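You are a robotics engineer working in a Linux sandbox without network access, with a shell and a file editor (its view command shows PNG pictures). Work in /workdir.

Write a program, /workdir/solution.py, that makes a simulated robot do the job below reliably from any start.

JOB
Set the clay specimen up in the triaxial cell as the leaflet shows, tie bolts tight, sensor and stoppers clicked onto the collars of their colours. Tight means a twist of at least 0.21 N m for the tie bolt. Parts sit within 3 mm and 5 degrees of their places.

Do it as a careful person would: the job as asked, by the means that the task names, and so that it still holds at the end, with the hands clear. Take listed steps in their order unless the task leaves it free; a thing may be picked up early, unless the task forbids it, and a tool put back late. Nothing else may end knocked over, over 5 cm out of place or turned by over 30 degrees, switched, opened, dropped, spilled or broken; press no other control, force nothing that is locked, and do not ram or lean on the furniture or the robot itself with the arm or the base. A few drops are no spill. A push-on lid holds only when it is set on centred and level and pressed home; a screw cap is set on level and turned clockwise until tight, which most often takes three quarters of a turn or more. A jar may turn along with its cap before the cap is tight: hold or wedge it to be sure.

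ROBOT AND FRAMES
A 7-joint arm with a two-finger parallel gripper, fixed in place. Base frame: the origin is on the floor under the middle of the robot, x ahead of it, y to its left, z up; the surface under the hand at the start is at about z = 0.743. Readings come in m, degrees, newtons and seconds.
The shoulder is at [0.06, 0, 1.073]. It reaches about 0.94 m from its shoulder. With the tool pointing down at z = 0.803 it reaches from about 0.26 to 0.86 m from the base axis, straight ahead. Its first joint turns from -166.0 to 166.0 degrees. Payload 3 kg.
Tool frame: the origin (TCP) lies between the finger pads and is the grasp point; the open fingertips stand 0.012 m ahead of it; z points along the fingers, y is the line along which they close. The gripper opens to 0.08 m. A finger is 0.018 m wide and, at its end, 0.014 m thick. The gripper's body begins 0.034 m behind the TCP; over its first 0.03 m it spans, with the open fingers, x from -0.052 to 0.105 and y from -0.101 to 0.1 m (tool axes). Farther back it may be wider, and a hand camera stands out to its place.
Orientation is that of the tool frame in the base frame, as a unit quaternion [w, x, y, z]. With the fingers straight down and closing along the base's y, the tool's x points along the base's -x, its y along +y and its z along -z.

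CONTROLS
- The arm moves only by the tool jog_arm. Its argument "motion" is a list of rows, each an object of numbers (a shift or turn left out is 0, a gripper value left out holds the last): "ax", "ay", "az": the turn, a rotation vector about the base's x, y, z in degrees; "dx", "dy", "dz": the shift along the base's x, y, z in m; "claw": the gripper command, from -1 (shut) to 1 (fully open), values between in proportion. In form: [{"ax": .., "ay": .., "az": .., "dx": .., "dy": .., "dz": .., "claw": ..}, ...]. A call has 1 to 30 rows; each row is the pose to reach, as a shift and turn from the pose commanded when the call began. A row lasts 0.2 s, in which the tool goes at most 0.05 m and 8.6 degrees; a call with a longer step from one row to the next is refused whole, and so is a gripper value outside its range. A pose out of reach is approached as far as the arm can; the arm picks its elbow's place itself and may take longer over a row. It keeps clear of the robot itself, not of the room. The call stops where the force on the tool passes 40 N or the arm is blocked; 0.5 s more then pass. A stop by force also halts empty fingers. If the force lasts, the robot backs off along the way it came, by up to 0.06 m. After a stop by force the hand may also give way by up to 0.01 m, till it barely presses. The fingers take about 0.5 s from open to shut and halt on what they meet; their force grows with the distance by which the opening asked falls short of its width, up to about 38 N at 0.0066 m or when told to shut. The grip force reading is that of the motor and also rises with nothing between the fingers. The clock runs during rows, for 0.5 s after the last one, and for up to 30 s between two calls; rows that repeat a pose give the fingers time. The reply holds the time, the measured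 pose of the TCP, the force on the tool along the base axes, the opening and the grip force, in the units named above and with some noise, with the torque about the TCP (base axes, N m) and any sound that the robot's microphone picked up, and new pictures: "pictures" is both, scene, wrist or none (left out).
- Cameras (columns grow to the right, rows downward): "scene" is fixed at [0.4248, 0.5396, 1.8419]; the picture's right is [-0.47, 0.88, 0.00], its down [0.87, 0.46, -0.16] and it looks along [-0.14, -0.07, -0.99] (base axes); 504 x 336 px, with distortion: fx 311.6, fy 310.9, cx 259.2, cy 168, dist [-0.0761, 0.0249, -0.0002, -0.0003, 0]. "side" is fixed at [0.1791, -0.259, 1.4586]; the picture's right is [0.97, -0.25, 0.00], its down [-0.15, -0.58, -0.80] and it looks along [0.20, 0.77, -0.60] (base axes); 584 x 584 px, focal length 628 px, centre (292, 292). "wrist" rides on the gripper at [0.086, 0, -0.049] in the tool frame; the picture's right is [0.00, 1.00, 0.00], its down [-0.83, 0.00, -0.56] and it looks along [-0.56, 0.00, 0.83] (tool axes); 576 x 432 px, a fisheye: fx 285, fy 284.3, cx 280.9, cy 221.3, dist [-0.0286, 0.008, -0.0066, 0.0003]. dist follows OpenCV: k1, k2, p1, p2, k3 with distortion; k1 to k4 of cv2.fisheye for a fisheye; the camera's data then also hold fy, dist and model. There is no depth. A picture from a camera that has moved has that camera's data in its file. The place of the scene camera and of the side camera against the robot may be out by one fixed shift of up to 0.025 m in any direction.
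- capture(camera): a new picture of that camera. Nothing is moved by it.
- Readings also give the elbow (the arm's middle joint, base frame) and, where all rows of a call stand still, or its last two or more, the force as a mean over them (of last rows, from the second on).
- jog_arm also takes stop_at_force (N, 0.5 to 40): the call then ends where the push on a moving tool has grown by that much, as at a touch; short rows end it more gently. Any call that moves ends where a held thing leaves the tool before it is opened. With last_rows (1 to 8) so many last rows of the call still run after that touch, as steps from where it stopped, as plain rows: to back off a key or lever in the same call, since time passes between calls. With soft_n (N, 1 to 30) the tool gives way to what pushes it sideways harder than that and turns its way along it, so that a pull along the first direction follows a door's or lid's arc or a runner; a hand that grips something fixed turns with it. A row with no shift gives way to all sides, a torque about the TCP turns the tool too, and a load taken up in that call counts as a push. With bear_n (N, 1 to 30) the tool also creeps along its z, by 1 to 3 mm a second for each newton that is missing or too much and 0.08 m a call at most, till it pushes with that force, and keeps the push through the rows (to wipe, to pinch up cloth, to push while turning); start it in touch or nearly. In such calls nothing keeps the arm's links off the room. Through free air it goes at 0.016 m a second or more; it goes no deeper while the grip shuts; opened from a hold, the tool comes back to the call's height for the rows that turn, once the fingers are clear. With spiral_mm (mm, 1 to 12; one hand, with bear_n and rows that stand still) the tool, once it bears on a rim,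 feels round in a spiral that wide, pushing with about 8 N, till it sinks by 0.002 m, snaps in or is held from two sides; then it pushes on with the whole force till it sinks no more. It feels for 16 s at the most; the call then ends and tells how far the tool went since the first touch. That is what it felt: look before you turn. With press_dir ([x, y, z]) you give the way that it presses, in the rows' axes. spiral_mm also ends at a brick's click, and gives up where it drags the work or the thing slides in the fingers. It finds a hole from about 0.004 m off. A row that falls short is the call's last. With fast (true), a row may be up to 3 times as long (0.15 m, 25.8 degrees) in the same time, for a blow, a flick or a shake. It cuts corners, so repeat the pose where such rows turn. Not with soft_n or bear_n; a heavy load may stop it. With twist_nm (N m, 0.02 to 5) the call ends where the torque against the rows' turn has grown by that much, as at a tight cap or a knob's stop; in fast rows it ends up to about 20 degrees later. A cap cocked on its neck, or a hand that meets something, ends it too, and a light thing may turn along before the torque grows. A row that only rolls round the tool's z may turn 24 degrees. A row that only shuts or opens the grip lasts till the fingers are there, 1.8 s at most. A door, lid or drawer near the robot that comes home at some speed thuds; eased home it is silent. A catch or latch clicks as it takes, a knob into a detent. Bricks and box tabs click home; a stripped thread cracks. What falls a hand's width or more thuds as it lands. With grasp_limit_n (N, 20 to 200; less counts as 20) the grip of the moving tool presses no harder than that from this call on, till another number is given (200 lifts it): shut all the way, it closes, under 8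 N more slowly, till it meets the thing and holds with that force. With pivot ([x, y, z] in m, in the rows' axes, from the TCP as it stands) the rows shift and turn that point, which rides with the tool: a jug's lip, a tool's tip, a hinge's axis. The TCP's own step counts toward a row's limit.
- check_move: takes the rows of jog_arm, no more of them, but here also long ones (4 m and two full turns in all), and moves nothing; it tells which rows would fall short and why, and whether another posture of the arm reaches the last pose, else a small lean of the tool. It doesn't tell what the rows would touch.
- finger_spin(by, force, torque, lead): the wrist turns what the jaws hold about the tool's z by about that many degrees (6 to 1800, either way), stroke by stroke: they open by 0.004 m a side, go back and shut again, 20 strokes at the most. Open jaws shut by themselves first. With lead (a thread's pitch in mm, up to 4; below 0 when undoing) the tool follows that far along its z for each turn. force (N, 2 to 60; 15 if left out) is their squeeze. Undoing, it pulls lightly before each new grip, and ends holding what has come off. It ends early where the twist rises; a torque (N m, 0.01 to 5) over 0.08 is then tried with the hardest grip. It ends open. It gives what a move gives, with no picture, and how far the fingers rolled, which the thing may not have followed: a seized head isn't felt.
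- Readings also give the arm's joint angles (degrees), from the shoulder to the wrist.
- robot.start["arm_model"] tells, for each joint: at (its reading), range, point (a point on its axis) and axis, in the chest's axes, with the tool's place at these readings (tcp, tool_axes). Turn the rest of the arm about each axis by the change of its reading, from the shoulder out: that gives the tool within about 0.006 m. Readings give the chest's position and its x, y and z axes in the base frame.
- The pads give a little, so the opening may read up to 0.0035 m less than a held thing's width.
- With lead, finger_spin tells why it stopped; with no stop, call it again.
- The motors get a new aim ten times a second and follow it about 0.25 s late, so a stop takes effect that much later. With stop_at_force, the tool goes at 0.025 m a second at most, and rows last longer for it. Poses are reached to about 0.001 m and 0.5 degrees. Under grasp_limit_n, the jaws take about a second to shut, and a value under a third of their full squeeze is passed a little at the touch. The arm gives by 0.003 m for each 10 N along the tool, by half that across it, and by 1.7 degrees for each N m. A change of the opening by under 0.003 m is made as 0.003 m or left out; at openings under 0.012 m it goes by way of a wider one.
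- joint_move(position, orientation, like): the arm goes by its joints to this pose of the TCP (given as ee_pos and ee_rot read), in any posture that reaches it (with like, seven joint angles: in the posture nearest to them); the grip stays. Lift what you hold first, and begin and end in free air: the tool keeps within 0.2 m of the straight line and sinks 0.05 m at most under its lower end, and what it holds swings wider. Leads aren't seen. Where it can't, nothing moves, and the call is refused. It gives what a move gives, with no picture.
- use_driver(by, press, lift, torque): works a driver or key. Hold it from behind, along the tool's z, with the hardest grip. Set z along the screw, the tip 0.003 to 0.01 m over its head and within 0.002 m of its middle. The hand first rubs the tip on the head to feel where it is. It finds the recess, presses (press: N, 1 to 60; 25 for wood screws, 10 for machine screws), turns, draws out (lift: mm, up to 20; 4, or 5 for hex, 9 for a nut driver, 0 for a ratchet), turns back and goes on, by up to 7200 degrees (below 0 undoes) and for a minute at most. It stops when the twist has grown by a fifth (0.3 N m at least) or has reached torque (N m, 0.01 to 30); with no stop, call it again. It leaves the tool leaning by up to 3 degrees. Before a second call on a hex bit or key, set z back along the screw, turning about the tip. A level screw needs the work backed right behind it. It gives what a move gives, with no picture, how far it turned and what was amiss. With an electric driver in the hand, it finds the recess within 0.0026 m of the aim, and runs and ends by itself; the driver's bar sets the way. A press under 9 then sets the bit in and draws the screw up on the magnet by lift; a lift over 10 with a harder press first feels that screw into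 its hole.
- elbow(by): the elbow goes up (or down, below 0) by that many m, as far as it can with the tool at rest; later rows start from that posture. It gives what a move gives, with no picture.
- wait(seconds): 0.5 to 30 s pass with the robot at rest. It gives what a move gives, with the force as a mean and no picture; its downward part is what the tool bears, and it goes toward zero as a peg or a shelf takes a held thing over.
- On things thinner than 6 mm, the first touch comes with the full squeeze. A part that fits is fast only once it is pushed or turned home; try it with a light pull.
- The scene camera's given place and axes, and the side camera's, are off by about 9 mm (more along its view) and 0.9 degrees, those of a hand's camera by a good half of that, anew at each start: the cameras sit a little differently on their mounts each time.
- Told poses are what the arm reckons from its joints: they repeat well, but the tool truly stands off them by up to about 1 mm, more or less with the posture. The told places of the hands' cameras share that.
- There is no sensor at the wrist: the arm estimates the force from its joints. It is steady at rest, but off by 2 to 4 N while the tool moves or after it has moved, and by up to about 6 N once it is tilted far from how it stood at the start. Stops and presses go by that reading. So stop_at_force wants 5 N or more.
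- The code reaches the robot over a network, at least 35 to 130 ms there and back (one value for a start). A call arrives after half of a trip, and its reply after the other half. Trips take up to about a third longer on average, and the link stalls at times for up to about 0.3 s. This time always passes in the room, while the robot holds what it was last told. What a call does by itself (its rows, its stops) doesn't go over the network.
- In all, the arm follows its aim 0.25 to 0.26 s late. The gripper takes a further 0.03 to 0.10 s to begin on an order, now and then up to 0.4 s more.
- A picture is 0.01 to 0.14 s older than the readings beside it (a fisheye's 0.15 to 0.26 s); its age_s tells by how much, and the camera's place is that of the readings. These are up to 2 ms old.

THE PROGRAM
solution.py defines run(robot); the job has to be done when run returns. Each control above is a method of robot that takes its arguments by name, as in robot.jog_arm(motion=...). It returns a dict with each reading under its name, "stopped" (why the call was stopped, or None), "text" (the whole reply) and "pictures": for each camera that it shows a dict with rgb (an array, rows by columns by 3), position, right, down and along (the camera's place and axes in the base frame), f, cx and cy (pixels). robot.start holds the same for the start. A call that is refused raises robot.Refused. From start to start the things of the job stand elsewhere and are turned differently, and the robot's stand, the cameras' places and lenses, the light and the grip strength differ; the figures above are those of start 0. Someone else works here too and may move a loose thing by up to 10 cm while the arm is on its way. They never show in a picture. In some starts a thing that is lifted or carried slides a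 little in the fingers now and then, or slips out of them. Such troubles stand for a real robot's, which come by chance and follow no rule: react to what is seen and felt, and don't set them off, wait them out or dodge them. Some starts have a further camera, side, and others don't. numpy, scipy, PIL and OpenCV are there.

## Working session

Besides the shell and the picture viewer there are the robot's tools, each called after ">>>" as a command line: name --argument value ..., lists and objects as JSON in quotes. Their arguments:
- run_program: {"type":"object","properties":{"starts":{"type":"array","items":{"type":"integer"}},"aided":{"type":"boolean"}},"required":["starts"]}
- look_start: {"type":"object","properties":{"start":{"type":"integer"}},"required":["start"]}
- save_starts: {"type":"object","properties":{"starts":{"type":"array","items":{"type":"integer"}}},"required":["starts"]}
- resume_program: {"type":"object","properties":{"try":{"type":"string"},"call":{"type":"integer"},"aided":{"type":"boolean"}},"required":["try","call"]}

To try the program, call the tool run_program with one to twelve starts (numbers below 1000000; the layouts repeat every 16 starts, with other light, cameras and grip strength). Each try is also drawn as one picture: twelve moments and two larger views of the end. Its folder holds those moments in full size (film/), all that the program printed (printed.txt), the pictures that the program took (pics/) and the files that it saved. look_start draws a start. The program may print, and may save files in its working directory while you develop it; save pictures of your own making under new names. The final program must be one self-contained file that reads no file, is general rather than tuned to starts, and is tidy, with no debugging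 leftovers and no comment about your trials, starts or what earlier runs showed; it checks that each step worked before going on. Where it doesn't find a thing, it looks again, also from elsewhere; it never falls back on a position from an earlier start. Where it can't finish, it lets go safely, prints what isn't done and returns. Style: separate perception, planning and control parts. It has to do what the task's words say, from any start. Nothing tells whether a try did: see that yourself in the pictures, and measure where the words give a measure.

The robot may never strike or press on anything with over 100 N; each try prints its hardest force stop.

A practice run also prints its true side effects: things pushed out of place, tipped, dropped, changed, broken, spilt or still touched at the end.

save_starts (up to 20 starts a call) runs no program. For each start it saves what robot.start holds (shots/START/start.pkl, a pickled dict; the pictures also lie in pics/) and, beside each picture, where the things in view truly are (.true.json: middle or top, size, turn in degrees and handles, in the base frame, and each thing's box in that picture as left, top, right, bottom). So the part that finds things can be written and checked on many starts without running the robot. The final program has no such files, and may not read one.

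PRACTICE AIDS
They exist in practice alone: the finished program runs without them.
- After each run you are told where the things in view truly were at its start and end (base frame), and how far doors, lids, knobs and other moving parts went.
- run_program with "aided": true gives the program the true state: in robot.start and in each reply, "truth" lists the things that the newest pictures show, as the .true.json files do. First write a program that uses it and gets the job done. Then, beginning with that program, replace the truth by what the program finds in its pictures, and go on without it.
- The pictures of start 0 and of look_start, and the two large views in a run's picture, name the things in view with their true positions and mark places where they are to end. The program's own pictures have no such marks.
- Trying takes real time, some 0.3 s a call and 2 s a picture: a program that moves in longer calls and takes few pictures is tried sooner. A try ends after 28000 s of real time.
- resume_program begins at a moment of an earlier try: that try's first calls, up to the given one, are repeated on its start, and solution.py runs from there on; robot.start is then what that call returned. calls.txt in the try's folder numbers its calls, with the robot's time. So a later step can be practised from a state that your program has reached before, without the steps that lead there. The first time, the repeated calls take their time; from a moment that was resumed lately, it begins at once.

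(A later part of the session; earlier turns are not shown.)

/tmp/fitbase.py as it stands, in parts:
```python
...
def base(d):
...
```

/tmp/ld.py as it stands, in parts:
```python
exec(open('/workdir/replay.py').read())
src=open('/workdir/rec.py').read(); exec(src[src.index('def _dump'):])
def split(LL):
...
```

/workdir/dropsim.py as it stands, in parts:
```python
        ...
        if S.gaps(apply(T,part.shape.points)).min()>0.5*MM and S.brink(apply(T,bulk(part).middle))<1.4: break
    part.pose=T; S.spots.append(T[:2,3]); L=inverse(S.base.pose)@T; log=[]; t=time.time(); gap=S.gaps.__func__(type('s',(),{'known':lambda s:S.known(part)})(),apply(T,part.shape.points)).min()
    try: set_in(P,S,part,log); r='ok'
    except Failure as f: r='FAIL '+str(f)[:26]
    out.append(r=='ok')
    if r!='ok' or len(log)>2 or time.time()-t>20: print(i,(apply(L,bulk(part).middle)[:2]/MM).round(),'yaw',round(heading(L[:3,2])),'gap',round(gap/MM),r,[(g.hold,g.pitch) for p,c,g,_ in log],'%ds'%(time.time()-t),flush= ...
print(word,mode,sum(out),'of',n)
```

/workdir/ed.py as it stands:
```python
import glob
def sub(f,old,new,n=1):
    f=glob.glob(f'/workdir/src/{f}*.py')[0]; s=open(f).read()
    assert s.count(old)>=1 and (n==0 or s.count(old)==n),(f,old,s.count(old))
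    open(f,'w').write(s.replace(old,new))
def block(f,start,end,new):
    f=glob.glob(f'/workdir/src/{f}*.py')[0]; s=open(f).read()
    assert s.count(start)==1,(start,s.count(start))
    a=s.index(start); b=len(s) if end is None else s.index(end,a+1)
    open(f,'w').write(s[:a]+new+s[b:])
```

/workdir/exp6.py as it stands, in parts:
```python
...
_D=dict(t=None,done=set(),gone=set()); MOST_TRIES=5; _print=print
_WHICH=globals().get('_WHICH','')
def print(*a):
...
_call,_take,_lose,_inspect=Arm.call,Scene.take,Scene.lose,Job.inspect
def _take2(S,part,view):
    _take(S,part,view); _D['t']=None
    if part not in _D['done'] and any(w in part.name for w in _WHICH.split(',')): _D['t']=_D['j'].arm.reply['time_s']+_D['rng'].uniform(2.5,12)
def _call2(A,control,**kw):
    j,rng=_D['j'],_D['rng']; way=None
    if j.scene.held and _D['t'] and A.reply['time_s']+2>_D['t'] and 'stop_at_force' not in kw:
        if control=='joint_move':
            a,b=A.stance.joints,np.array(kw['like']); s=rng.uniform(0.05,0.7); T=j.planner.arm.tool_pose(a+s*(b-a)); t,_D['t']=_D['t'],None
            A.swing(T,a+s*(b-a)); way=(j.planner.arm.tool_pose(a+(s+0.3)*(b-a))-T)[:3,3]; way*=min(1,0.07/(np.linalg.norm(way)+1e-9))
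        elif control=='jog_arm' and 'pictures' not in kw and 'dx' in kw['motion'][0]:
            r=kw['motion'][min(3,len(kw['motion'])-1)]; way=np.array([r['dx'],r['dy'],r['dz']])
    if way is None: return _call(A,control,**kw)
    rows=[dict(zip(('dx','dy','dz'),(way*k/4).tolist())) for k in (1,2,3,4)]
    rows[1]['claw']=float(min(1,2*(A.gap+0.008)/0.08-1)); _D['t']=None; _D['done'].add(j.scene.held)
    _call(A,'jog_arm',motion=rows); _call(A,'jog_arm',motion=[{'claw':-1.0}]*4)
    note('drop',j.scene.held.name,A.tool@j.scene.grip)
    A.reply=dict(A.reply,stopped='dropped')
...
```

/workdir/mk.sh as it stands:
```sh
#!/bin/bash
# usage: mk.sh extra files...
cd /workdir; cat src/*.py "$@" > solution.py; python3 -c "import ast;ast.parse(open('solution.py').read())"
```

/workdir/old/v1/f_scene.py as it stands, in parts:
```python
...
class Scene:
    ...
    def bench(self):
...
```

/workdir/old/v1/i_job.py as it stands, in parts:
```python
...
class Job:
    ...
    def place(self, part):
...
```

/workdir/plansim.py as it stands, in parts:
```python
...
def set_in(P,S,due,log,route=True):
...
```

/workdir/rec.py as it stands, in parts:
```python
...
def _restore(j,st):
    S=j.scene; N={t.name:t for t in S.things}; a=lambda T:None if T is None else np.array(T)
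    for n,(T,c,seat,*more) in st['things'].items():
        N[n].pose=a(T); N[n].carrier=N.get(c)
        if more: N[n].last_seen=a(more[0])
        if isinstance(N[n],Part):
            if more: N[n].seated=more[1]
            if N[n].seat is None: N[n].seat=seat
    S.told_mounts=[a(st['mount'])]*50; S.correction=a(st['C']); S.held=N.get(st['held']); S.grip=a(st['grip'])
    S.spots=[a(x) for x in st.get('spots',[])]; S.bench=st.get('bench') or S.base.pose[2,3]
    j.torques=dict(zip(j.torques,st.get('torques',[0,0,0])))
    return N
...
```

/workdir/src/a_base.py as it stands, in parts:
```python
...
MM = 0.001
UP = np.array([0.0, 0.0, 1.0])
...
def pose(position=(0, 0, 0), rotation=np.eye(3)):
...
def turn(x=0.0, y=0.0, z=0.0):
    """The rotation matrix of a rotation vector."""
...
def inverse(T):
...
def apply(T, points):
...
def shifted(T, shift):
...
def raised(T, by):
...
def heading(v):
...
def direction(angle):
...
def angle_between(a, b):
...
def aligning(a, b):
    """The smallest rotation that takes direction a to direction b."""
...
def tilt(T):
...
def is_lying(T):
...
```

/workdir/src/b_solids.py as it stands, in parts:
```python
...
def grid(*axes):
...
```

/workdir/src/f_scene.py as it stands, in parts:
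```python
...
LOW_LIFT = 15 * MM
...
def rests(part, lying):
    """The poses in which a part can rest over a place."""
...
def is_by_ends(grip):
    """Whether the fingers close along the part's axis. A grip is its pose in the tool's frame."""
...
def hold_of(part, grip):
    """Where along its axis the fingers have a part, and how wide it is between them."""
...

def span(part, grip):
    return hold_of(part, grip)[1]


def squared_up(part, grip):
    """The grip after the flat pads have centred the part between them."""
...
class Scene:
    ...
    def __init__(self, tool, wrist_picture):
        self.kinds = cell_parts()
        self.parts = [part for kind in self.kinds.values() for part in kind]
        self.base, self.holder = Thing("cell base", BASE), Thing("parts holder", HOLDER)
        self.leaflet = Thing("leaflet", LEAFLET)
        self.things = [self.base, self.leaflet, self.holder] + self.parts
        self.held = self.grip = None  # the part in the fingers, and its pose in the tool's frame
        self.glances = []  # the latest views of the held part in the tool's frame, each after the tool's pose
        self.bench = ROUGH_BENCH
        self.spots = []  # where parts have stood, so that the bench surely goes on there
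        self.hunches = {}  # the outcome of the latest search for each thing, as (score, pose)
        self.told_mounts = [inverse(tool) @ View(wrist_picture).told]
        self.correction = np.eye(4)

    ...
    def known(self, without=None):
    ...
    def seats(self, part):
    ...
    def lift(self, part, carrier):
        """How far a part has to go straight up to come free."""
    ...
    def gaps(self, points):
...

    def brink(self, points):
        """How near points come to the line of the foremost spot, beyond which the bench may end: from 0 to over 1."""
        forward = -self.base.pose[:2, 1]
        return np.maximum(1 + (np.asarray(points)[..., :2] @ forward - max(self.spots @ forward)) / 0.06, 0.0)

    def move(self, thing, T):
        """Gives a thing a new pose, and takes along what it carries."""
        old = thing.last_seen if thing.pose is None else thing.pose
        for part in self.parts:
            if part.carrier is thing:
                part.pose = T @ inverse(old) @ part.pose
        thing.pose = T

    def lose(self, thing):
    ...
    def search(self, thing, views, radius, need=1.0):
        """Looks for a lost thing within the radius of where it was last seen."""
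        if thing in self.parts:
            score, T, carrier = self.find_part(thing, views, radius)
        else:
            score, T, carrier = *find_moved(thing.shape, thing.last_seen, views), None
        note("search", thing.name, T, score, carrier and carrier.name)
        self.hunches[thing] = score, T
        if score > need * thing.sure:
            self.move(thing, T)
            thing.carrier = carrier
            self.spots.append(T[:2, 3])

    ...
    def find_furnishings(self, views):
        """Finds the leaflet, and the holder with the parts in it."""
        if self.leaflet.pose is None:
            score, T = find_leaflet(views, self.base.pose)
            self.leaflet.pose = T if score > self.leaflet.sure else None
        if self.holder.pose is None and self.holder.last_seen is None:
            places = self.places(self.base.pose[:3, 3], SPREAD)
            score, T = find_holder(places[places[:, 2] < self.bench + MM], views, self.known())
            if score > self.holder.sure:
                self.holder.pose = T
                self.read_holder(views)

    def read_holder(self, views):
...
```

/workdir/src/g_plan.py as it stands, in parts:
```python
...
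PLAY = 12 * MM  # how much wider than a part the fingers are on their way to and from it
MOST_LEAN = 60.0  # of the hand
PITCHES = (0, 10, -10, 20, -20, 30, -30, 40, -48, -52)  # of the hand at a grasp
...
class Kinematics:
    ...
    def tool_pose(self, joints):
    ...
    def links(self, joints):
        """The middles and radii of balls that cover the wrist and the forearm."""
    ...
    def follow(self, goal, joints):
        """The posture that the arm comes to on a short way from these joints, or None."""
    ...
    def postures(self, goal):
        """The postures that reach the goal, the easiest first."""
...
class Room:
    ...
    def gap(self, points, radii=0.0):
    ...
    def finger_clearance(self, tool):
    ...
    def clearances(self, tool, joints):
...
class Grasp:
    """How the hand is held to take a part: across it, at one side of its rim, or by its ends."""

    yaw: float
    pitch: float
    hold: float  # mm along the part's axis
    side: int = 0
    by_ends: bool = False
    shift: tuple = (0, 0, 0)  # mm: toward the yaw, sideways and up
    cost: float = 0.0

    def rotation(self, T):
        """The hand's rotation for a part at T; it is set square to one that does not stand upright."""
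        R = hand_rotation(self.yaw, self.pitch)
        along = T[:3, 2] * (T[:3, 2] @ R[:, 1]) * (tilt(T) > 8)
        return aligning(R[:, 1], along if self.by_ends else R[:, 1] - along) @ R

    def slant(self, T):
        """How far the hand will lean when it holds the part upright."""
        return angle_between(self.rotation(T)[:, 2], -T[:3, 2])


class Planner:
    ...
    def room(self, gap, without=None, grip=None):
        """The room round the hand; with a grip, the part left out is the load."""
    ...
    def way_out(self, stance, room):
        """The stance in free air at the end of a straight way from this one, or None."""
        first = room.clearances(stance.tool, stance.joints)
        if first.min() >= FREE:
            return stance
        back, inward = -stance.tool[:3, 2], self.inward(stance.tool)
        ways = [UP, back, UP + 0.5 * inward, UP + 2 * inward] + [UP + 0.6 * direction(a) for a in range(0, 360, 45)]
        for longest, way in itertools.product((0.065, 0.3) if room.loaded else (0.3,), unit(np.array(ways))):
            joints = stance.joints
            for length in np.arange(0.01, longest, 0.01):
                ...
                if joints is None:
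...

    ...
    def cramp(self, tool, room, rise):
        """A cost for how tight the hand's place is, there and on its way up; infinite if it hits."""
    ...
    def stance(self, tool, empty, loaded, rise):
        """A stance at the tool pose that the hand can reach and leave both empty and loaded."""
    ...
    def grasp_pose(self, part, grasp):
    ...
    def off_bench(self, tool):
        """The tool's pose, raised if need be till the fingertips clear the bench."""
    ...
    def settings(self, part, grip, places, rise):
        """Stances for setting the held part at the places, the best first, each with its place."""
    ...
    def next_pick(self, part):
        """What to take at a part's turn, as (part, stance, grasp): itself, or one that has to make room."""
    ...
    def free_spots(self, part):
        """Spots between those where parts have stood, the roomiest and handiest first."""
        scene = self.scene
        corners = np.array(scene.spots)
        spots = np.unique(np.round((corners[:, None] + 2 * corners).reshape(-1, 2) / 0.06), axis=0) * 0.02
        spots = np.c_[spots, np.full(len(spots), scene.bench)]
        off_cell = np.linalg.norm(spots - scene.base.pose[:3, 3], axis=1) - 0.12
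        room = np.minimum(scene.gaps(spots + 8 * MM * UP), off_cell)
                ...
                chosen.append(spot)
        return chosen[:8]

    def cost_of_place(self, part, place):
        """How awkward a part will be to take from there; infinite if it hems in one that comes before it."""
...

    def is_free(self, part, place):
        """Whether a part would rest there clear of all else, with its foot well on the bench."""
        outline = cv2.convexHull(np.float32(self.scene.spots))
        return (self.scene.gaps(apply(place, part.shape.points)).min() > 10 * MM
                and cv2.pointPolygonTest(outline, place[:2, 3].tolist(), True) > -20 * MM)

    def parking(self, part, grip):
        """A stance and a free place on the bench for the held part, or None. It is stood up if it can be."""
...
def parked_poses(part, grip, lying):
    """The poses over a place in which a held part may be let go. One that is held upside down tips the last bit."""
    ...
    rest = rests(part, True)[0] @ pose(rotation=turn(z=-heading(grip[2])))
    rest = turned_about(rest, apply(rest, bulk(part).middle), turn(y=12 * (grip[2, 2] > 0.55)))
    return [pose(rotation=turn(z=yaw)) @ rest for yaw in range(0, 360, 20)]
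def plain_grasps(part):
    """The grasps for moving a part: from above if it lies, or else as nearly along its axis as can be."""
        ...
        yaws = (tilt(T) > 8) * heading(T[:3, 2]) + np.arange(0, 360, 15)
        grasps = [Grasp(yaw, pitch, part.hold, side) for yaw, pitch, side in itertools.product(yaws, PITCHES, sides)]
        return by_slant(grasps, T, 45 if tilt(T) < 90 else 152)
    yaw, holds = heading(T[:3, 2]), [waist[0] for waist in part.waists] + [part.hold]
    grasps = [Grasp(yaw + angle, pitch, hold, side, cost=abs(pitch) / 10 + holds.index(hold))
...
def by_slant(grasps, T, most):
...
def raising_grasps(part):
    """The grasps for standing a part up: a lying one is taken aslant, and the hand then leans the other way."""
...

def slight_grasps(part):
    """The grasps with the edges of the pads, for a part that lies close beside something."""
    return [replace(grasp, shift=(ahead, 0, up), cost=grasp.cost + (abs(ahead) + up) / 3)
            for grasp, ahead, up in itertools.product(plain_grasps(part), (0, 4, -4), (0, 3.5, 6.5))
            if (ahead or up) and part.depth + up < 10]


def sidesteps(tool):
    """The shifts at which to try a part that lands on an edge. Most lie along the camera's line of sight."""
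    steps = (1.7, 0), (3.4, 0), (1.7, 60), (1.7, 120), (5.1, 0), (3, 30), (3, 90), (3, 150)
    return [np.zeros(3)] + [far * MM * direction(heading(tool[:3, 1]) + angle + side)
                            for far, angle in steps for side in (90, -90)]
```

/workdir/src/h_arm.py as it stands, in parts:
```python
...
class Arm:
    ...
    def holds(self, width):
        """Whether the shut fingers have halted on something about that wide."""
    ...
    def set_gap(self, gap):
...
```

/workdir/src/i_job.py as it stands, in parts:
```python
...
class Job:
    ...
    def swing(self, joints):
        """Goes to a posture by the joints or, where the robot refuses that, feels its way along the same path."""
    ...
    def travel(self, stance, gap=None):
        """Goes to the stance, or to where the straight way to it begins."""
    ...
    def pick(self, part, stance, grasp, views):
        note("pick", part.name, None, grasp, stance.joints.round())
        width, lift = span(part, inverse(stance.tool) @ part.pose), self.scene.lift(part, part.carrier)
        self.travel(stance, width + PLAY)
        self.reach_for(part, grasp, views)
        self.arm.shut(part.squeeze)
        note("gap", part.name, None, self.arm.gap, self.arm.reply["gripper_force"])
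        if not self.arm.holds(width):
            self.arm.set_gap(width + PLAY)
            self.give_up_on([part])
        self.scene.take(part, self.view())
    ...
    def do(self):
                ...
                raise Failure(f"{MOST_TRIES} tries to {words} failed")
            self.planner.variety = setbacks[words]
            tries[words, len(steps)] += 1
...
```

```bash
cd /workdir && cat > /tmp/q3.py <<'EOF'
import sys
src=open('/workdir/dropsim.py').read().replace("    try: set_in(P,S,part,log); r='ok'","    dbg(); continue\n    try: pass")
def why(options,part,rise):
    c=collections.Counter(); others=S.known(part); room=functools.partial(Room,P.arm,S.floor)
    for _,tool,T in options:
        grip=inverse(tool)@T
        if angle_between(tool[:3,2],-UP)>=MOST_LEAN: c['lean %d'%angle_between(tool[:3,2],-UP)]+=1; continue
        r=room(others,span(part,grip)+PLAY)
        if not np.isfinite(P.cramp(tool,r,rise)): c['tips' if r.finger_clearance(tool)<=0.5*MM else 'body']+=1; continue
        if not P.arm.postures(tool): c['reach']+=1; continue
        empty=room(others+[(part.shape,T)],span(part,grip)+PLAY); loaded=room(others,span(part,grip),apply(grip,part.shape.points))
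        if empty.clearances(tool,None).min()<=0.5*MM: c['self']+=1; continue
        c['ok' if P.stance(tool,empty,loaded,rise) else 'wayout']+=1
    return dict(c)
def dbg():
    print(i,'take',why([(0,P.grasp_pose(part,g),part.pose) for g in plain_grasps(part)],part,LOW_LIFT))
    if mode=='cap':
        p,st,g=P.next_pick(part); print(g); grip=squared_up(part,inverse(st.tool)@part.pose); S.held,S.grip=part,grip; S.lose(part)
        for spot in P.free_spots(part)[:3]:
            places=[shifted(r,spot) for r in parked_poses(part,grip,True)]; places=[p for p in places if P.is_free(part,p)]
            print(len(places),why([(0,t,t@grip) for t in (P.off_bench(p@inverse(grip)) for p in places)],part,LOW_LIFT))
exec(src)
EOF
python3 /tmp/q3.py stopper cap 2 2; python3 /tmp/q3.py ball up 1 23;  python3 /tmp/q3.py ball up 1 1; for i in 12 20 23; do python3 /tmp/q3.py piston lying 1 $i; done;  for i in 11 17 21; do python3 /tmp/q3.py bolt lying 1 $i; done
```

```text
2 take {'body': 87, 'ok': 31, 'reach': 2}
Grasp(yaw=np.float64(350.74708468972335), pitch=-30, hold=27, side=0, by_ends=False, shift=(0, 0, 0), cost=15.0)
18 {'body': 18}
12 {'body': 12}
18 {'body': 18}
3 take {'ok': 93, 'body': 24, 'reach': 3}
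Grasp(yaw=np.float64(33.886311206543716), pitch=-30, hold=27, side=0, by_ends=False, shift=(0, 0, 0), cost=14.999999999999996)
14 {'body': 14}
18 {'body': 18}
18 {'body': 18}
stopper cap 0 of 2
23 take {'body': 181, 'wayout': 11}
ball up 0 of 1
1 take {'tips': 129, 'body': 51, 'wayout': 12}
ball up 0 of 1
12 take {'body': 60}
piston lying 0 of 1
20 take {'wayout': 9, 'body': 48, 'reach': 3}
piston lying 0 of 1
23 take {'body': 59, 'wayout': 1}
piston lying 0 of 1
11 take {'reach': 49, 'wayout': 5, 'body': 37, 'tips': 9}
bolt lying 0 of 1
17 take {'reach': 72, 'tips': 12, 'body': 16}
bolt lying 0 of 1
21 take {'body': 87, 'tips': 13}
bolt lying 0 of 1
```

```bash
cd /workdir && cat > /tmp/e.py <<'EOF'
from ed import *
sub('g_','''        ways = [UP, back, UP + 0.5 * inward, UP + 2 * inward] + [UP + 0.6 * direction(a) for a in range(0, 360, 45)]
''','''        ways = [UP, back, UP + 0.5 * inward, UP + 2 * inward]
        ways += [UP + slope * direction(angle) for slope in (0.6, 0.2, 2) for angle in range(0, 360, 45)]
''')
sub('g_','turn(y=12 * (grip[2, 2] > 0.55))','turn(y=21 * (grip[2, 2] > 0.55))')
EOF
python3 -c "exec(open('/tmp/e.py').read())" && ./mk.sh rec.py; python3 /tmp/q3.py stopper cap 2 2; python3 /tmp/q3.py ball up 1 23;  python3 /tmp/q3.py ball up 1 1; for i in 20 23; do python3 /tmp/q3.py piston lying 1 $i; done;  for i in 11; do python3 /tmp/q3.py bolt lying 1 $i; done
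```

```text
2 take {'body': 87, 'ok': 31, 'reach': 2}
Grasp(yaw=np.float64(350.74708468972335), pitch=-30, hold=27, side=0, by_ends=False, shift=(0, 0, 0), cost=15.0)
18 {'body': 18}
13 {'body': 13}
18 {'body': 18}
3 take {'ok': 93, 'body': 24, 'reach': 3}
Grasp(yaw=np.float64(33.886311206543716), pitch=-30, hold=27, side=0, by_ends=False, shift=(0, 0, 0), cost=14.999999999999996)
14 {'body': 14}
18 {'body': 18}
18 {'body': 18}
stopper cap 0 of 2
23 take {'body': 181, 'wayout': 11}
ball up 0 of 1
1 take {'tips': 129, 'body': 51, 'wayout': 12}
ball up 0 of 1
20 take {'wayout': 9, 'body': 48, 'reach': 3}
piston lying 0 of 1
23 take {'body': 59, 'wayout': 1}
piston lying 0 of 1
11 take {'reach': 49, 'wayout': 5, 'body': 37, 'tips': 9}
bolt lying 0 of 1
```

```bash
cd /workdir && cat > /tmp/e.py <<'EOF'
from ed import *
sub('g_','''        grasps = [Grasp(yaw, pitch, part.hold, side) for yaw, pitch, side in itertools.product(yaws, PITCHES, sides)]
        return by_slant(grasps, T, 45 if tilt(T) < 90 else 152)
''','''        pitches, most = (PITCHES, 45) if tilt(T) < 90 else ((20, 30, 40, -48, -52), 180)  # if on its cap, to lay it down
        return by_slant([Grasp(yaw, pitch, part.hold, side)
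                         for yaw, pitch, side in itertools.product(yaws, pitches, sides)], T, most)
''')
EOF
python3 -c "exec(open('/tmp/e.py').read())" && ./mk.sh rec.py; python3 - <<'EOF'
s=open('/tmp/q3.py').read()
s=s.replace("        c['ok' if","""        if not P.stance(tool,empty,loaded,rise) and c['wayout']<3:
            j=P.arm.postures(tool)[0]; print('  links',round(empty.gap(*P.arm.links(j))/MM),j.round(),'lean',round(angle_between(tool[:3,2],-UP)),end=' ')
            for h in np.arange(0,0.3,0.04):
                j=P.arm.follow(raised(tool,h),j)
                if j is None: break
                print((loaded.clearances(raised(tool,h),j)/MM).round().astype(int),end='')
            print()
        c['ok' if""")
open('/tmp/q3.py','w').write(s)
EOF
python3 /tmp/q3.py ball up 1 23;  python3 /tmp/q3.py ball up 1 1; for i in 20 23; do python3 /tmp/q3.py piston lying 1 $i; done;  for i in 11; do python3 /tmp/q3.py bolt lying 1 $i; done
```

```text
  links -22 [ 36.  43.   4. 105.   5.  40.  34.] lean 10 [-22   2   0][ 2 39 40][ 0 40 40][ 0 38 40][20 40 40][40 40 40][40 40 40][40 40 40]
  links -14 [ 41.  41.   0. 111.   0.  28. -64.] lean 0 [-14   4   0][ 9 40 40][ 9 40 40][ 9 37 40][20 35 40][40 40 40][40 40 40][40 40 40]
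  links -22 [ 43.  40.  -2. 113.  26.  24. -87.] lean 10 [-22   2   0][13 40 40][20 40 40][18 40 40][28 39 40][40 40 40][40 40 40][40 40 40]
23 take {'body': 181, 'wayout': 11}
ball up 0 of 1
  links -33 [-12.  57.   0.  80.   0.  44. -72.] lean 0 [-33   4   0][ 3 26 33][29 40 40][29 40 40][38 40 40][40 40 40][40 40 40][40 40 40]
  links -48 [ -6.  59.  -5.  75.  -7.  50. -64.] lean 10 [-48   2   0][-8 26 33][12 40 40][17 40 40][31 40 40][40 40 40][40 40 40][40 40 40]
  links -33 [-12.  57.   0.  80.   0.  44. -87.] lean 0 [-33   4   0][ 3 29 33][31 40 40][40 40 40][40 40 40][40 40 40][40 40 40][40 40 40]
1 take {'tips': 129, 'body': 51, 'wayout': 12}
ball up 0 of 1
  links -40 [  51.   66.    0.   61.    0.   53. -137.] lean 0 [-40   1   0][-2 40 32][28 40 40][28 40 40][37 40 40][40 40 40][40 40 40][40 40 40]
  links -30 [  52.   61.    0.   70.    0.   49. -136.] lean 0 [-30   3   0][ 4 35 32][ 5 40 40][ 5 38 40][15 40 40][40 40 40][40 40 40][40 40 40]
  links -16 [  48.   76.    3.   41.    4.   71. -140.] lean 10 [-16   1   0][20 40 32][33 40 40][39 40 40][40 40 40][40 40 40]
20 take {'wayout': 9, 'body': 48, 'reach': 3}
piston lying 0 of 1
  links -11 [41. 71. -0. 50. -0. 89. -0.] lean 30 [-11   1   0][ 6 32 40][-1 40 40][-1 40 40][ 5 40 40][38 40 40][40 40 40]
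23 take {'body': 59, 'wayout': 1}
piston lying 0 of 1
  links -22 [  33.   75.    0.   45.    0.   60. -144.] lean 0 [-22   6   0][ 4 40 25][ 0 40 40][ 1 40 40][15 40 40][27 40 40][40 40 40]
  links -31 [  35.   72.   -3.   53.   -4.   47. -141.] lean 10 [-31   3   0][ 3 40 25][-1 40 40][ 5 40 40][21 40 40][23 40 40][38 40 40][40 40 40]
  links -41 [  37.   73.   -8.   54.   -8.   37. -136.] lean 20 [-41   1   0][-2 40 25][ 0 40 40][ 8 40 40][21 40 40][27 40 40][38 40 40][40 40 40]
11 take {'reach': 49, 'wayout': 5, 'body': 37, 'tips': 9}
bolt lying 0 of 1
```

```bash
cd /workdir && cat > /tmp/e.py <<'EOF'
from ed import *
sub('f_','''def span(part, grip):
    return hold_of(part, grip)[1]
''','''def span(part, grip):
    """How far apart the pads are when they touch a part: farther if it lies askew between them."""
    skew = np.arcsin(abs(grip[1, 2]) * (not is_by_ends(grip)))
    return (hold_of(part, grip)[1] + 18 * MM * np.sin(skew)) / np.cos(skew)
''')
sub('g_','''    shift: tuple = (0, 0, 0)  # mm: toward the yaw, sideways and up
''','''    shift: tuple = (0, 0, 0)  # mm: toward the yaw, sideways and up
    roll: float = 0.0  # a lean to the side
    skew: float = 0.0  # a turn that the part makes up as the fingers shut
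''')
sub('g_','''        return aligning(R[:, 1], along if self.by_ends else R[:, 1] - along) @ R
''','''        square = aligning(R[:, 1], along if self.by_ends else R[:, 1] - along) @ R
        return turn(z=self.skew) @ square @ turn(x=self.roll)
''')
block('g_','def slight_grasps(part):','def sidesteps','''def slight_grasps(part):
    """The grasps for a part that lies close beside something: with the edges of the pads, leaning, or askew."""
    changes = [(dict(shift=(ahead, 0, up)), (abs(ahead) + up) / 3)
               for ahead in (0, 4, -4) for up in (0, 3.5, 6.5) if part.depth + up < 10]
    changes += [(dict(roll=roll, skew=skew), (abs(roll) + abs(skew)) / 8)
                for roll in (0, 11, -11) for skew in ((0, 20, -20, 40, -40) if is_lying(part.pose) else (0,))]
    return [replace(grasp, cost=grasp.cost + cost, **change)
            for grasp in plain_grasps(part) for change, cost in changes if cost and not (grasp.by_ends and cost > 2.4)]


''')
sub('i_','''        width, lift = span(part, inverse(stance.tool) @ part.pose), self.scene.lift(part, part.carrier)
        self.travel(stance, width + PLAY)
''','''        grip, lift = inverse(stance.tool) @ part.pose, self.scene.lift(part, part.carrier)
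        self.travel(stance, span(part, grip) + PLAY)
''')
sub('i_','''        if not self.arm.holds(width):
            self.arm.set_gap(width + PLAY)
''','''        if not self.arm.holds(span(part, squared_up(part, grip))):
            self.arm.set_gap(span(part, grip) + PLAY)
''')
EOF
python3 -c "exec(open('/tmp/e.py').read())" && ./mk.sh rec.py; sed -i 's/(g.hold,g.pitch) for/(g.hold,g.pitch,g.roll,g.skew) for/; s/if r!=.ok. or len(log)>2 or time.time()-t>20/if r!="ok" or len(log)>3 or time.time()-t>30/' dropsim.py; (for a in 'bolt lying' 'piston lying'; do python3 dropsim.py $a 24; done > /tmp/p0.txt 2>&1 & for a in 'specimen lying' 'stopper cap'  'ball up'; do python3 dropsim.py $a 24; done > /tmp/p1.txt 2>&1; wait); cat /tmp/p0.txt /tmp/p1.txt
```

```text
3 [160. -25.] yaw 149 gap 13 FAIL loop [(115, -30, 0.0, 0.0), (115, 0, 0.0, 0.0), (115, 0, 0.0, 0.0), (115, 0, 0.0, 0.0), (115, 0, 0.0, 0.0)] 8s
10 [101.  54.] yaw -99 gap 3 FAIL the hand has no room at th [] 6s
11 [188. 162.] yaw -123 gap 18 FAIL the hand has no room at th [] 11s
14 [218. 162.] yaw -77 gap 9 FAIL the hand has no room at th [] 7s
Traceback (most recent call last):
  File "/workdir/dropsim.py", line 14, in <module>
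    try: set_in(P,S,part,log); r='ok'
         ~~~~~~^^^^^^^^^^^^^^
  File "<string>", line 18, in set_in
  File "<string>", line 8, in carry
AttributeError: 'NoneType' object has no attribute 'joints'
6 [176.  75.] yaw -103 gap 1 FAIL the hand has no room at th [] 3s
7 [214. 102.] yaw -7 gap 5 FAIL the hand has no room at th [] 2s
20 [119.  27.] yaw -127 gap 18 FAIL the hand has no room at th [] 9s
23 [115.  70.] yaw 98 gap 23 FAIL the hand has no room at th [] 8s
piston lying 20 of 24
0 [-202. -116.] yaw 162 gap 1 FAIL no place [] 1s
specimen lying 23 of 24
stopper cap 24 of 24
1 [164.  54.] yaw -21 gap 15 FAIL the hand has no room at th [] 7s
23 [122.  10.] yaw -5 gap 35 FAIL the hand has no room at th [] 18s
ball up 22 of 24
```

```bash
cd /workdir && sed -i 's/try: set_in(P,S,part,log); r=/try: set_in(P,S,part,log,False); r=/' dropsim.py && python3 - <<'EOF'
s=open('/tmp/q3.py').read().replace("set_in(P,S,part,log);","set_in(P,S,part,log,False);").replace("and c['wayout']<3","and 0")
s=s[:s.index('def dbg')]+'''
def dbg():
    p,st,g=P.next_pick(part); grip=squared_up(part,inverse(st.tool)@part.pose); S.held,S.grip=part,grip; S.lose(part); B=inverse(S.base.pose)
    for spot in P.free_spots(part):
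        places=[shifted(r,spot) for r in parked_poses(part,grip,True)]; places=[p for p in places if P.is_free(part,p)]
        print((apply(B,spot)/MM).round(),len(places),[(round(heading((B@pl)[:3,2])),round(P.cost_of_place(part,pl),1)) for s,pl in P.settings(part,grip,places,LOW_LIFT)][:6])
    part.pose=shifted(rests(part,True)[0],spot)
    for g in raising_grasps(part):
        grip=inverse(P.grasp_pose(part,g))@part.pose; print(part.name,g.pitch,round(g.slant(part.pose)),why([(0,pl@inverse(grip),pl) for pl in S.seats(part)],part,part.rise*MM))
exec(src)
'''
open('/tmp/q4.py','w').write(s)
EOF
python3 /tmp/q4.py bolt lying 1 3; python3 /tmp/q4.py bolt lying 3 4 | grep bolt
```

```text
[-305.  -37.    0.] 2 [(167, inf), (-173, inf)]
[-233.  -78.    0.] 0 []
[-376.  -25.    0.] 2 [(-173, inf), (167, inf)]
[-250.   21.    0.] 2 [(127, inf), (147, inf)]
[-192.  -34.    0.] 1 []
[-194.   22.    0.] 2 []
[-162.  -90.    0.] 2 [(-13, inf)]
[ 305. -120.   -0.] 0 []
tie bolt 3 -48 38 {'body': 6, 'ok': 16, 'wayout': 2}
tie bolt 3 -52 34 {'body': 6, 'ok': 17, 'wayout': 1}
bolt lying 0 of 1
tie bolt 3 -48 38 {'body': 6, 'ok': 13, 'wayout': 1, 'reach': 4}
tie bolt 3 -52 34 {'body': 6, 'ok': 13, 'wayout': 1, 'reach': 4}
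tie bolt 3 -48 38 {'body': 6, 'ok': 16, 'wayout': 1, 'reach': 1}
tie bolt 3 -52 34 {'body': 6, 'ok': 17, 'wayout': 1}
tie bolt 2 -48 38 {'ok': 19, 'body': 3, 'wayout': 2}
tie bolt 2 -52 34 {'ok': 20, 'body': 3, 'wayout': 1}
bolt lying 0 of 3
```

```bash
cd /workdir && cat > /tmp/e.py <<'EOF'
from ed import *
block('f_','    def brink(self, points):','    def move(self','''    def worktop(self):
        """Two corners of a rectangle that surely lies on the bench, in the cell base's frame."""
        spots = apply(inverse(self.base.pose), self.spots)
        return spots.min(0), spots.max(0)

    def brink(self, points):
        """How near points come to that rectangle's front or sides: 0 well within it, 1 on its edge."""
        (low, high), (x, y, _) = self.worktop(), apply(inverse(self.base.pose), points).T
        return np.maximum(1 - np.min([y - low[1], x - low[0], high[0] - x], axis=0) / 0.06, 0.0)

''')
sub('f_','self.spots.append(T[:2, 3])','self.spots.append(T[:3, 3])')
sub('f_','''                self.holder.pose = T
                self.read_holder(views)''','''                self.holder.pose = T
                self.spots.append(T[:3, 3])
                self.read_holder(views)''')
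sub('f_','where parts have stood, so','where things have stood, so')
sub('g_','''        """Spots between those where parts have stood, the roomiest and handiest first."""
        scene = self.scene
        corners = np.array(scene.spots)
        spots = np.unique(np.round((corners[:, None] + 2 * corners).reshape(-1, 2) / 0.06), axis=0) * 0.02
        spots = np.c_[spots, np.full(len(spots), scene.bench)]
''','''        """Spots on the bench, the roomiest and handiest first."""
        scene = self.scene
        low, high = scene.worktop()
        spots = apply(scene.base.pose, grid(np.arange(low[0], high[0], 0.02), np.arange(low[1], high[1], 0.02), [0]))
''')
block('g_','    def is_free(self','    def parking','''    def is_free(self, part, place):
        """Whether a part would rest there clear of all else, with its foot well on the bench."""
        return (self.scene.gaps(apply(place, part.shape.points)).min() > 10 * MM
                and self.scene.brink(place[:3, 3]) < 1.3)

''')
sub('g_','return chosen[:8]','return chosen[:10]')
s=open('/workdir/rec.py').read()
s=s.replace("S.spots=[a(x) for x in st.get('spots',[])];","S.spots=[np.r_[x[:2],0.74] for x in st.get('spots',[])]+([S.holder.pose[:3,3]] if S.holder.pose is not None else []);")
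open('/workdir/rec.py','w').write(s)
EOF
python3 -c "exec(open('/tmp/e.py').read())" && ./mk.sh rec.py; (python3 dropsim.py bolt lying 32 > /tmp/p0.txt 2>&1 & python3 plansim.py 'range(16)' > /tmp/p1.txt 2>&1; wait); cat /tmp/p0.txt /tmp/p1.txt
```

```text
Traceback (most recent call last):
  File "/workdir/dropsim.py", line 14, in <module>
    try: set_in(P,S,part,log,False); r='ok'
         ~~~~~~^^^^^^^^^^^^^^^^^^^^
  File "<string>", line 16, in set_in
  File "/workdir/solution.py", line 1778, in parking
    for lying, spot in itertools.product((False, True)[part.shape is BOLT:], self.free_spots(part)):
                                                                             ~~~~~~~~~~~~~~~^^^^^^
  File "/workdir/solution.py", line 1742, in free_spots
    low, high = scene.worktop()
                ~~~~~~~~~~~~~^^
  File "/workdir/solution.py", line 1073, in worktop
    spots = apply(inverse(self.base.pose), self.spots)
  File "/workdir/solution.py", line 52, in apply
    return np.asarray(points, float) @ T[:3, :3].T + T[:3, 3]
           ~~~~~~~~~~^^^^^^^^^^^^^^^
ValueError: setting an array element with a sequence. The requested array has an inhomogeneous shape after 1 dimensions. The detected shape was (10,) + inhomogeneous part.
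0 33s parked ['sensor'] ['z43/48 y-145/-168 n1', 'z97/119 y-121/-126 n7', 'z165/200 y-187/-224 n7']
1 39s parked ['wall', 'stopper'] ['z94/120 y-157/-211 n4', 'z43/48 y-86/-132 n1', 'z77/104 y-118/-130 n3']
2 38s parked ['stopper', 'sensor'] ['z72/80 y-182/-216 n4', 'z167/280 y-120/-140 n7', 'z86/104 y-176/-219 n4']
3 31s parked [] ['z97/120 y-146/-176 n3', 'z88/111 y-162/-192 n4', 'z94/119 y-135/-193 n3']
4 37s parked [] ['z143/160 y-120/-162 n5', 'z95/119 y-143/-200 n3', 'z184/200 y-167/-177 n7']
5 32s parked ['sensor', 'stopper'] ['z218/359 y-162/-176 n7', 'z43/48 y-90/-144 n1', 'z92/119 y-120/-142 n4']
6 38s parked ['stopper'] ['z91/120 y-144/-182 n5', 'z94/119 y-154/-205 n4', 'z83/104 y-165/-196 n3']
7 23s parked [] ['z92/120 y-139/-203 n3', 'z90/111 y-150/-175 n6', 'z77/104 y-143/-176 n6']
8 31s parked [] ['z94/120 y-148/-166 n4', 'z97/119 y-139/-161 n6', 'z79/104 y-108/-109 n2']
9 50s parked ['wall', 'sensor', 'stopper'] ['z97/119 y-125/-134 n6', 'z48/48 y-172/-214 n2', 'z77/104 y-120/-134 n3']
10 35s parked ['stopper', 'sensor', 'stopper'] ['z97/120 y-124/-132 n7', 'z72/80 y-181/-217 n4', 'z182/280 y-143/-164 n7']
11 35s parked ['sensor'] ['z59/80 y-117/-128 n2', 'z97/119 y-121/-127 n7', 'z85/104 y-131/-148 n4']
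12 51s parked ['stopper', 'stopper'] ['z217/280 y12/-119 n7', 'z71/81 y-144/-174 n4', 'z216/360 y-111/-118 n7']
13 34s parked ['stopper', 'sensor'] ['z43/48 y-105/-105 n1', 'z98/120 y-110/-119 n7', 'z83/104 y-108/-131 n3']
14 25s parked [] ['z88/120 y-176/-203 n10', 'z92/119 y-94/-119 n11', 'z85/104 y-149/-176 n4']
15 21s parked [] ['z94/120 y-138/-159 n4', 'z79/111 y-168/-185 n2', 'z94/119 y-127/-174 n3']
```

```bash
cd /workdir && sed -i 's/S.spots.append(T\[:2,3\])/S.spots.append(T[:3,3])/' dropsim.py; (python3 dropsim.py bolt lying 32 > /tmp/p0.txt 2>&1 & for a in 'specimen lying' 'sensor lying' 'wall lying'; do python3 dropsim.py $a 16; done > /tmp/p1.txt 2>&1; wait); cat /tmp/p0.txt /tmp/p1.txt
```

```text
10 [101.  54.] yaw -99 gap 3 FAIL the hand has no room at th [] 6s
11 [188. 162.] yaw -123 gap 18 FAIL the hand has no room at th [] 11s
14 [218. 162.] yaw -77 gap 9 FAIL the hand has no room at th [] 6s
21 [186. 178.] yaw -73 gap 15 FAIL the hand has no room at th [] 5s
23 [-1. 93.] yaw -5 gap 1 FAIL the hand has no room at th [] 5s
25 [314. 177.] yaw -144 gap 13 FAIL the hand has no room at th [] 10s
27 [242. 161.] yaw -163 gap 17 FAIL the hand has no room at th [] 9s
31 [286. 141.] yaw -125 gap 33 FAIL the hand has no room at th [] 9s
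bolt lying 24 of 32
2 [-300.    3.] yaw 111 gap 39 FAIL loop [(118, 0, 0.0, 0.0), (31, 0, 0.0, 0.0), (31, 0, 0.0, 0.0), (31, 0, 0.0, 0.0), (31, 0, 0.0, 0.0)] 7s
specimen lying 15 of 16
sensor lying 16 of 16
0 [-158.  -12.] yaw 162 gap 7 FAIL the hand has no room at th [] 9s
1 [-115.   51.] yaw 79 gap 1 FAIL the hand has no room at th [] 30s
2 [-131.  -51.] yaw 90 gap 15 FAIL the hand has no room at th [] 28s
5 [-159.   20.] yaw 168 gap 10 FAIL the hand has no room at th [] 8s
6 [-313.   73.] yaw 45 gap 5 FAIL the hand has no room at th [] 12s
7 [-172.  -47.] yaw -7 gap 24 FAIL the hand has no room at th [] 12s
8 [-165.  -57.] yaw -168 gap 16 FAIL the hand has no room at th [] 19s
10 [-150.  -26.] yaw 63 gap 10 FAIL the hand has no room at th [] 25s
11 [-195.   15.] yaw 106 gap 29 FAIL the hand has no room at th [] 26s
12 [-135. -115.] yaw 74 gap 6 FAIL the hand has no room at th [] 32s
13 [-270.  -38.] yaw 87 gap 11 FAIL the hand has no room at th [] 20s
15 [-160.   18.] yaw 179 gap 15 FAIL the hand has no room at th [] 8s
wall lying 4 of 16
```

```bash
cd /workdir && python3 - <<'EOF'
from ed import *
sub('i_','self.planner.variety = setbacks[words]','self.planner.variety = max(setbacks[words], tries[words, len(steps)] - 2)')
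s=open('exp6.py').read()
a=s.index('def _take2'); b=s.index("    if way is None")
s=s[:a]+'''def _take2(S,part,view):
    _take(S,part,view); _D['t']=None
    if part not in _D['done'] and any(w in part.name for w in _WHICH.split(',')): _D['t']=_D['rng'].uniform(0.07,0.23)
def _call2(A,control,**kw):
    j,rng=_D['j'],_D['rng']; way=None
    if j.scene.held and _D['t'] and 'stop_at_force' not in kw:
        if control=='joint_move':
            a,b=A.stance.joints,np.array(kw['like']); L=np.linalg.norm(A.tool[:3,3]-kw['position'])+1e-6; s=_D['t']/L; _D['t']-=L
            if s<1:
                s=max(0.03,s-0.035/L); T=j.planner.arm.tool_pose(a+s*(b-a))
                A.swing(T,a+s*(b-a)); way=(j.planner.arm.tool_pose(a+min(1,s+0.07/L)*(b-a))-T)[:3,3]
        elif control=='jog_arm' and 'pictures' not in kw and 'dx' in kw['motion'][0]:
            r=kw['motion'][-1]; w=np.array([r['dx'],r['dy'],r['dz']]); L=np.linalg.norm(w); _D['t']-=L
            if _D['t']<0: way=w*min(1,0.1/L)
'''+s[b:]
open('exp6.py','w').write(s)
EOF
./mk.sh rec.py exp6.py; python3 /tmp/lint.py
```

```text
undefined STATE 2408
long 1581 121
long 1802 121
```

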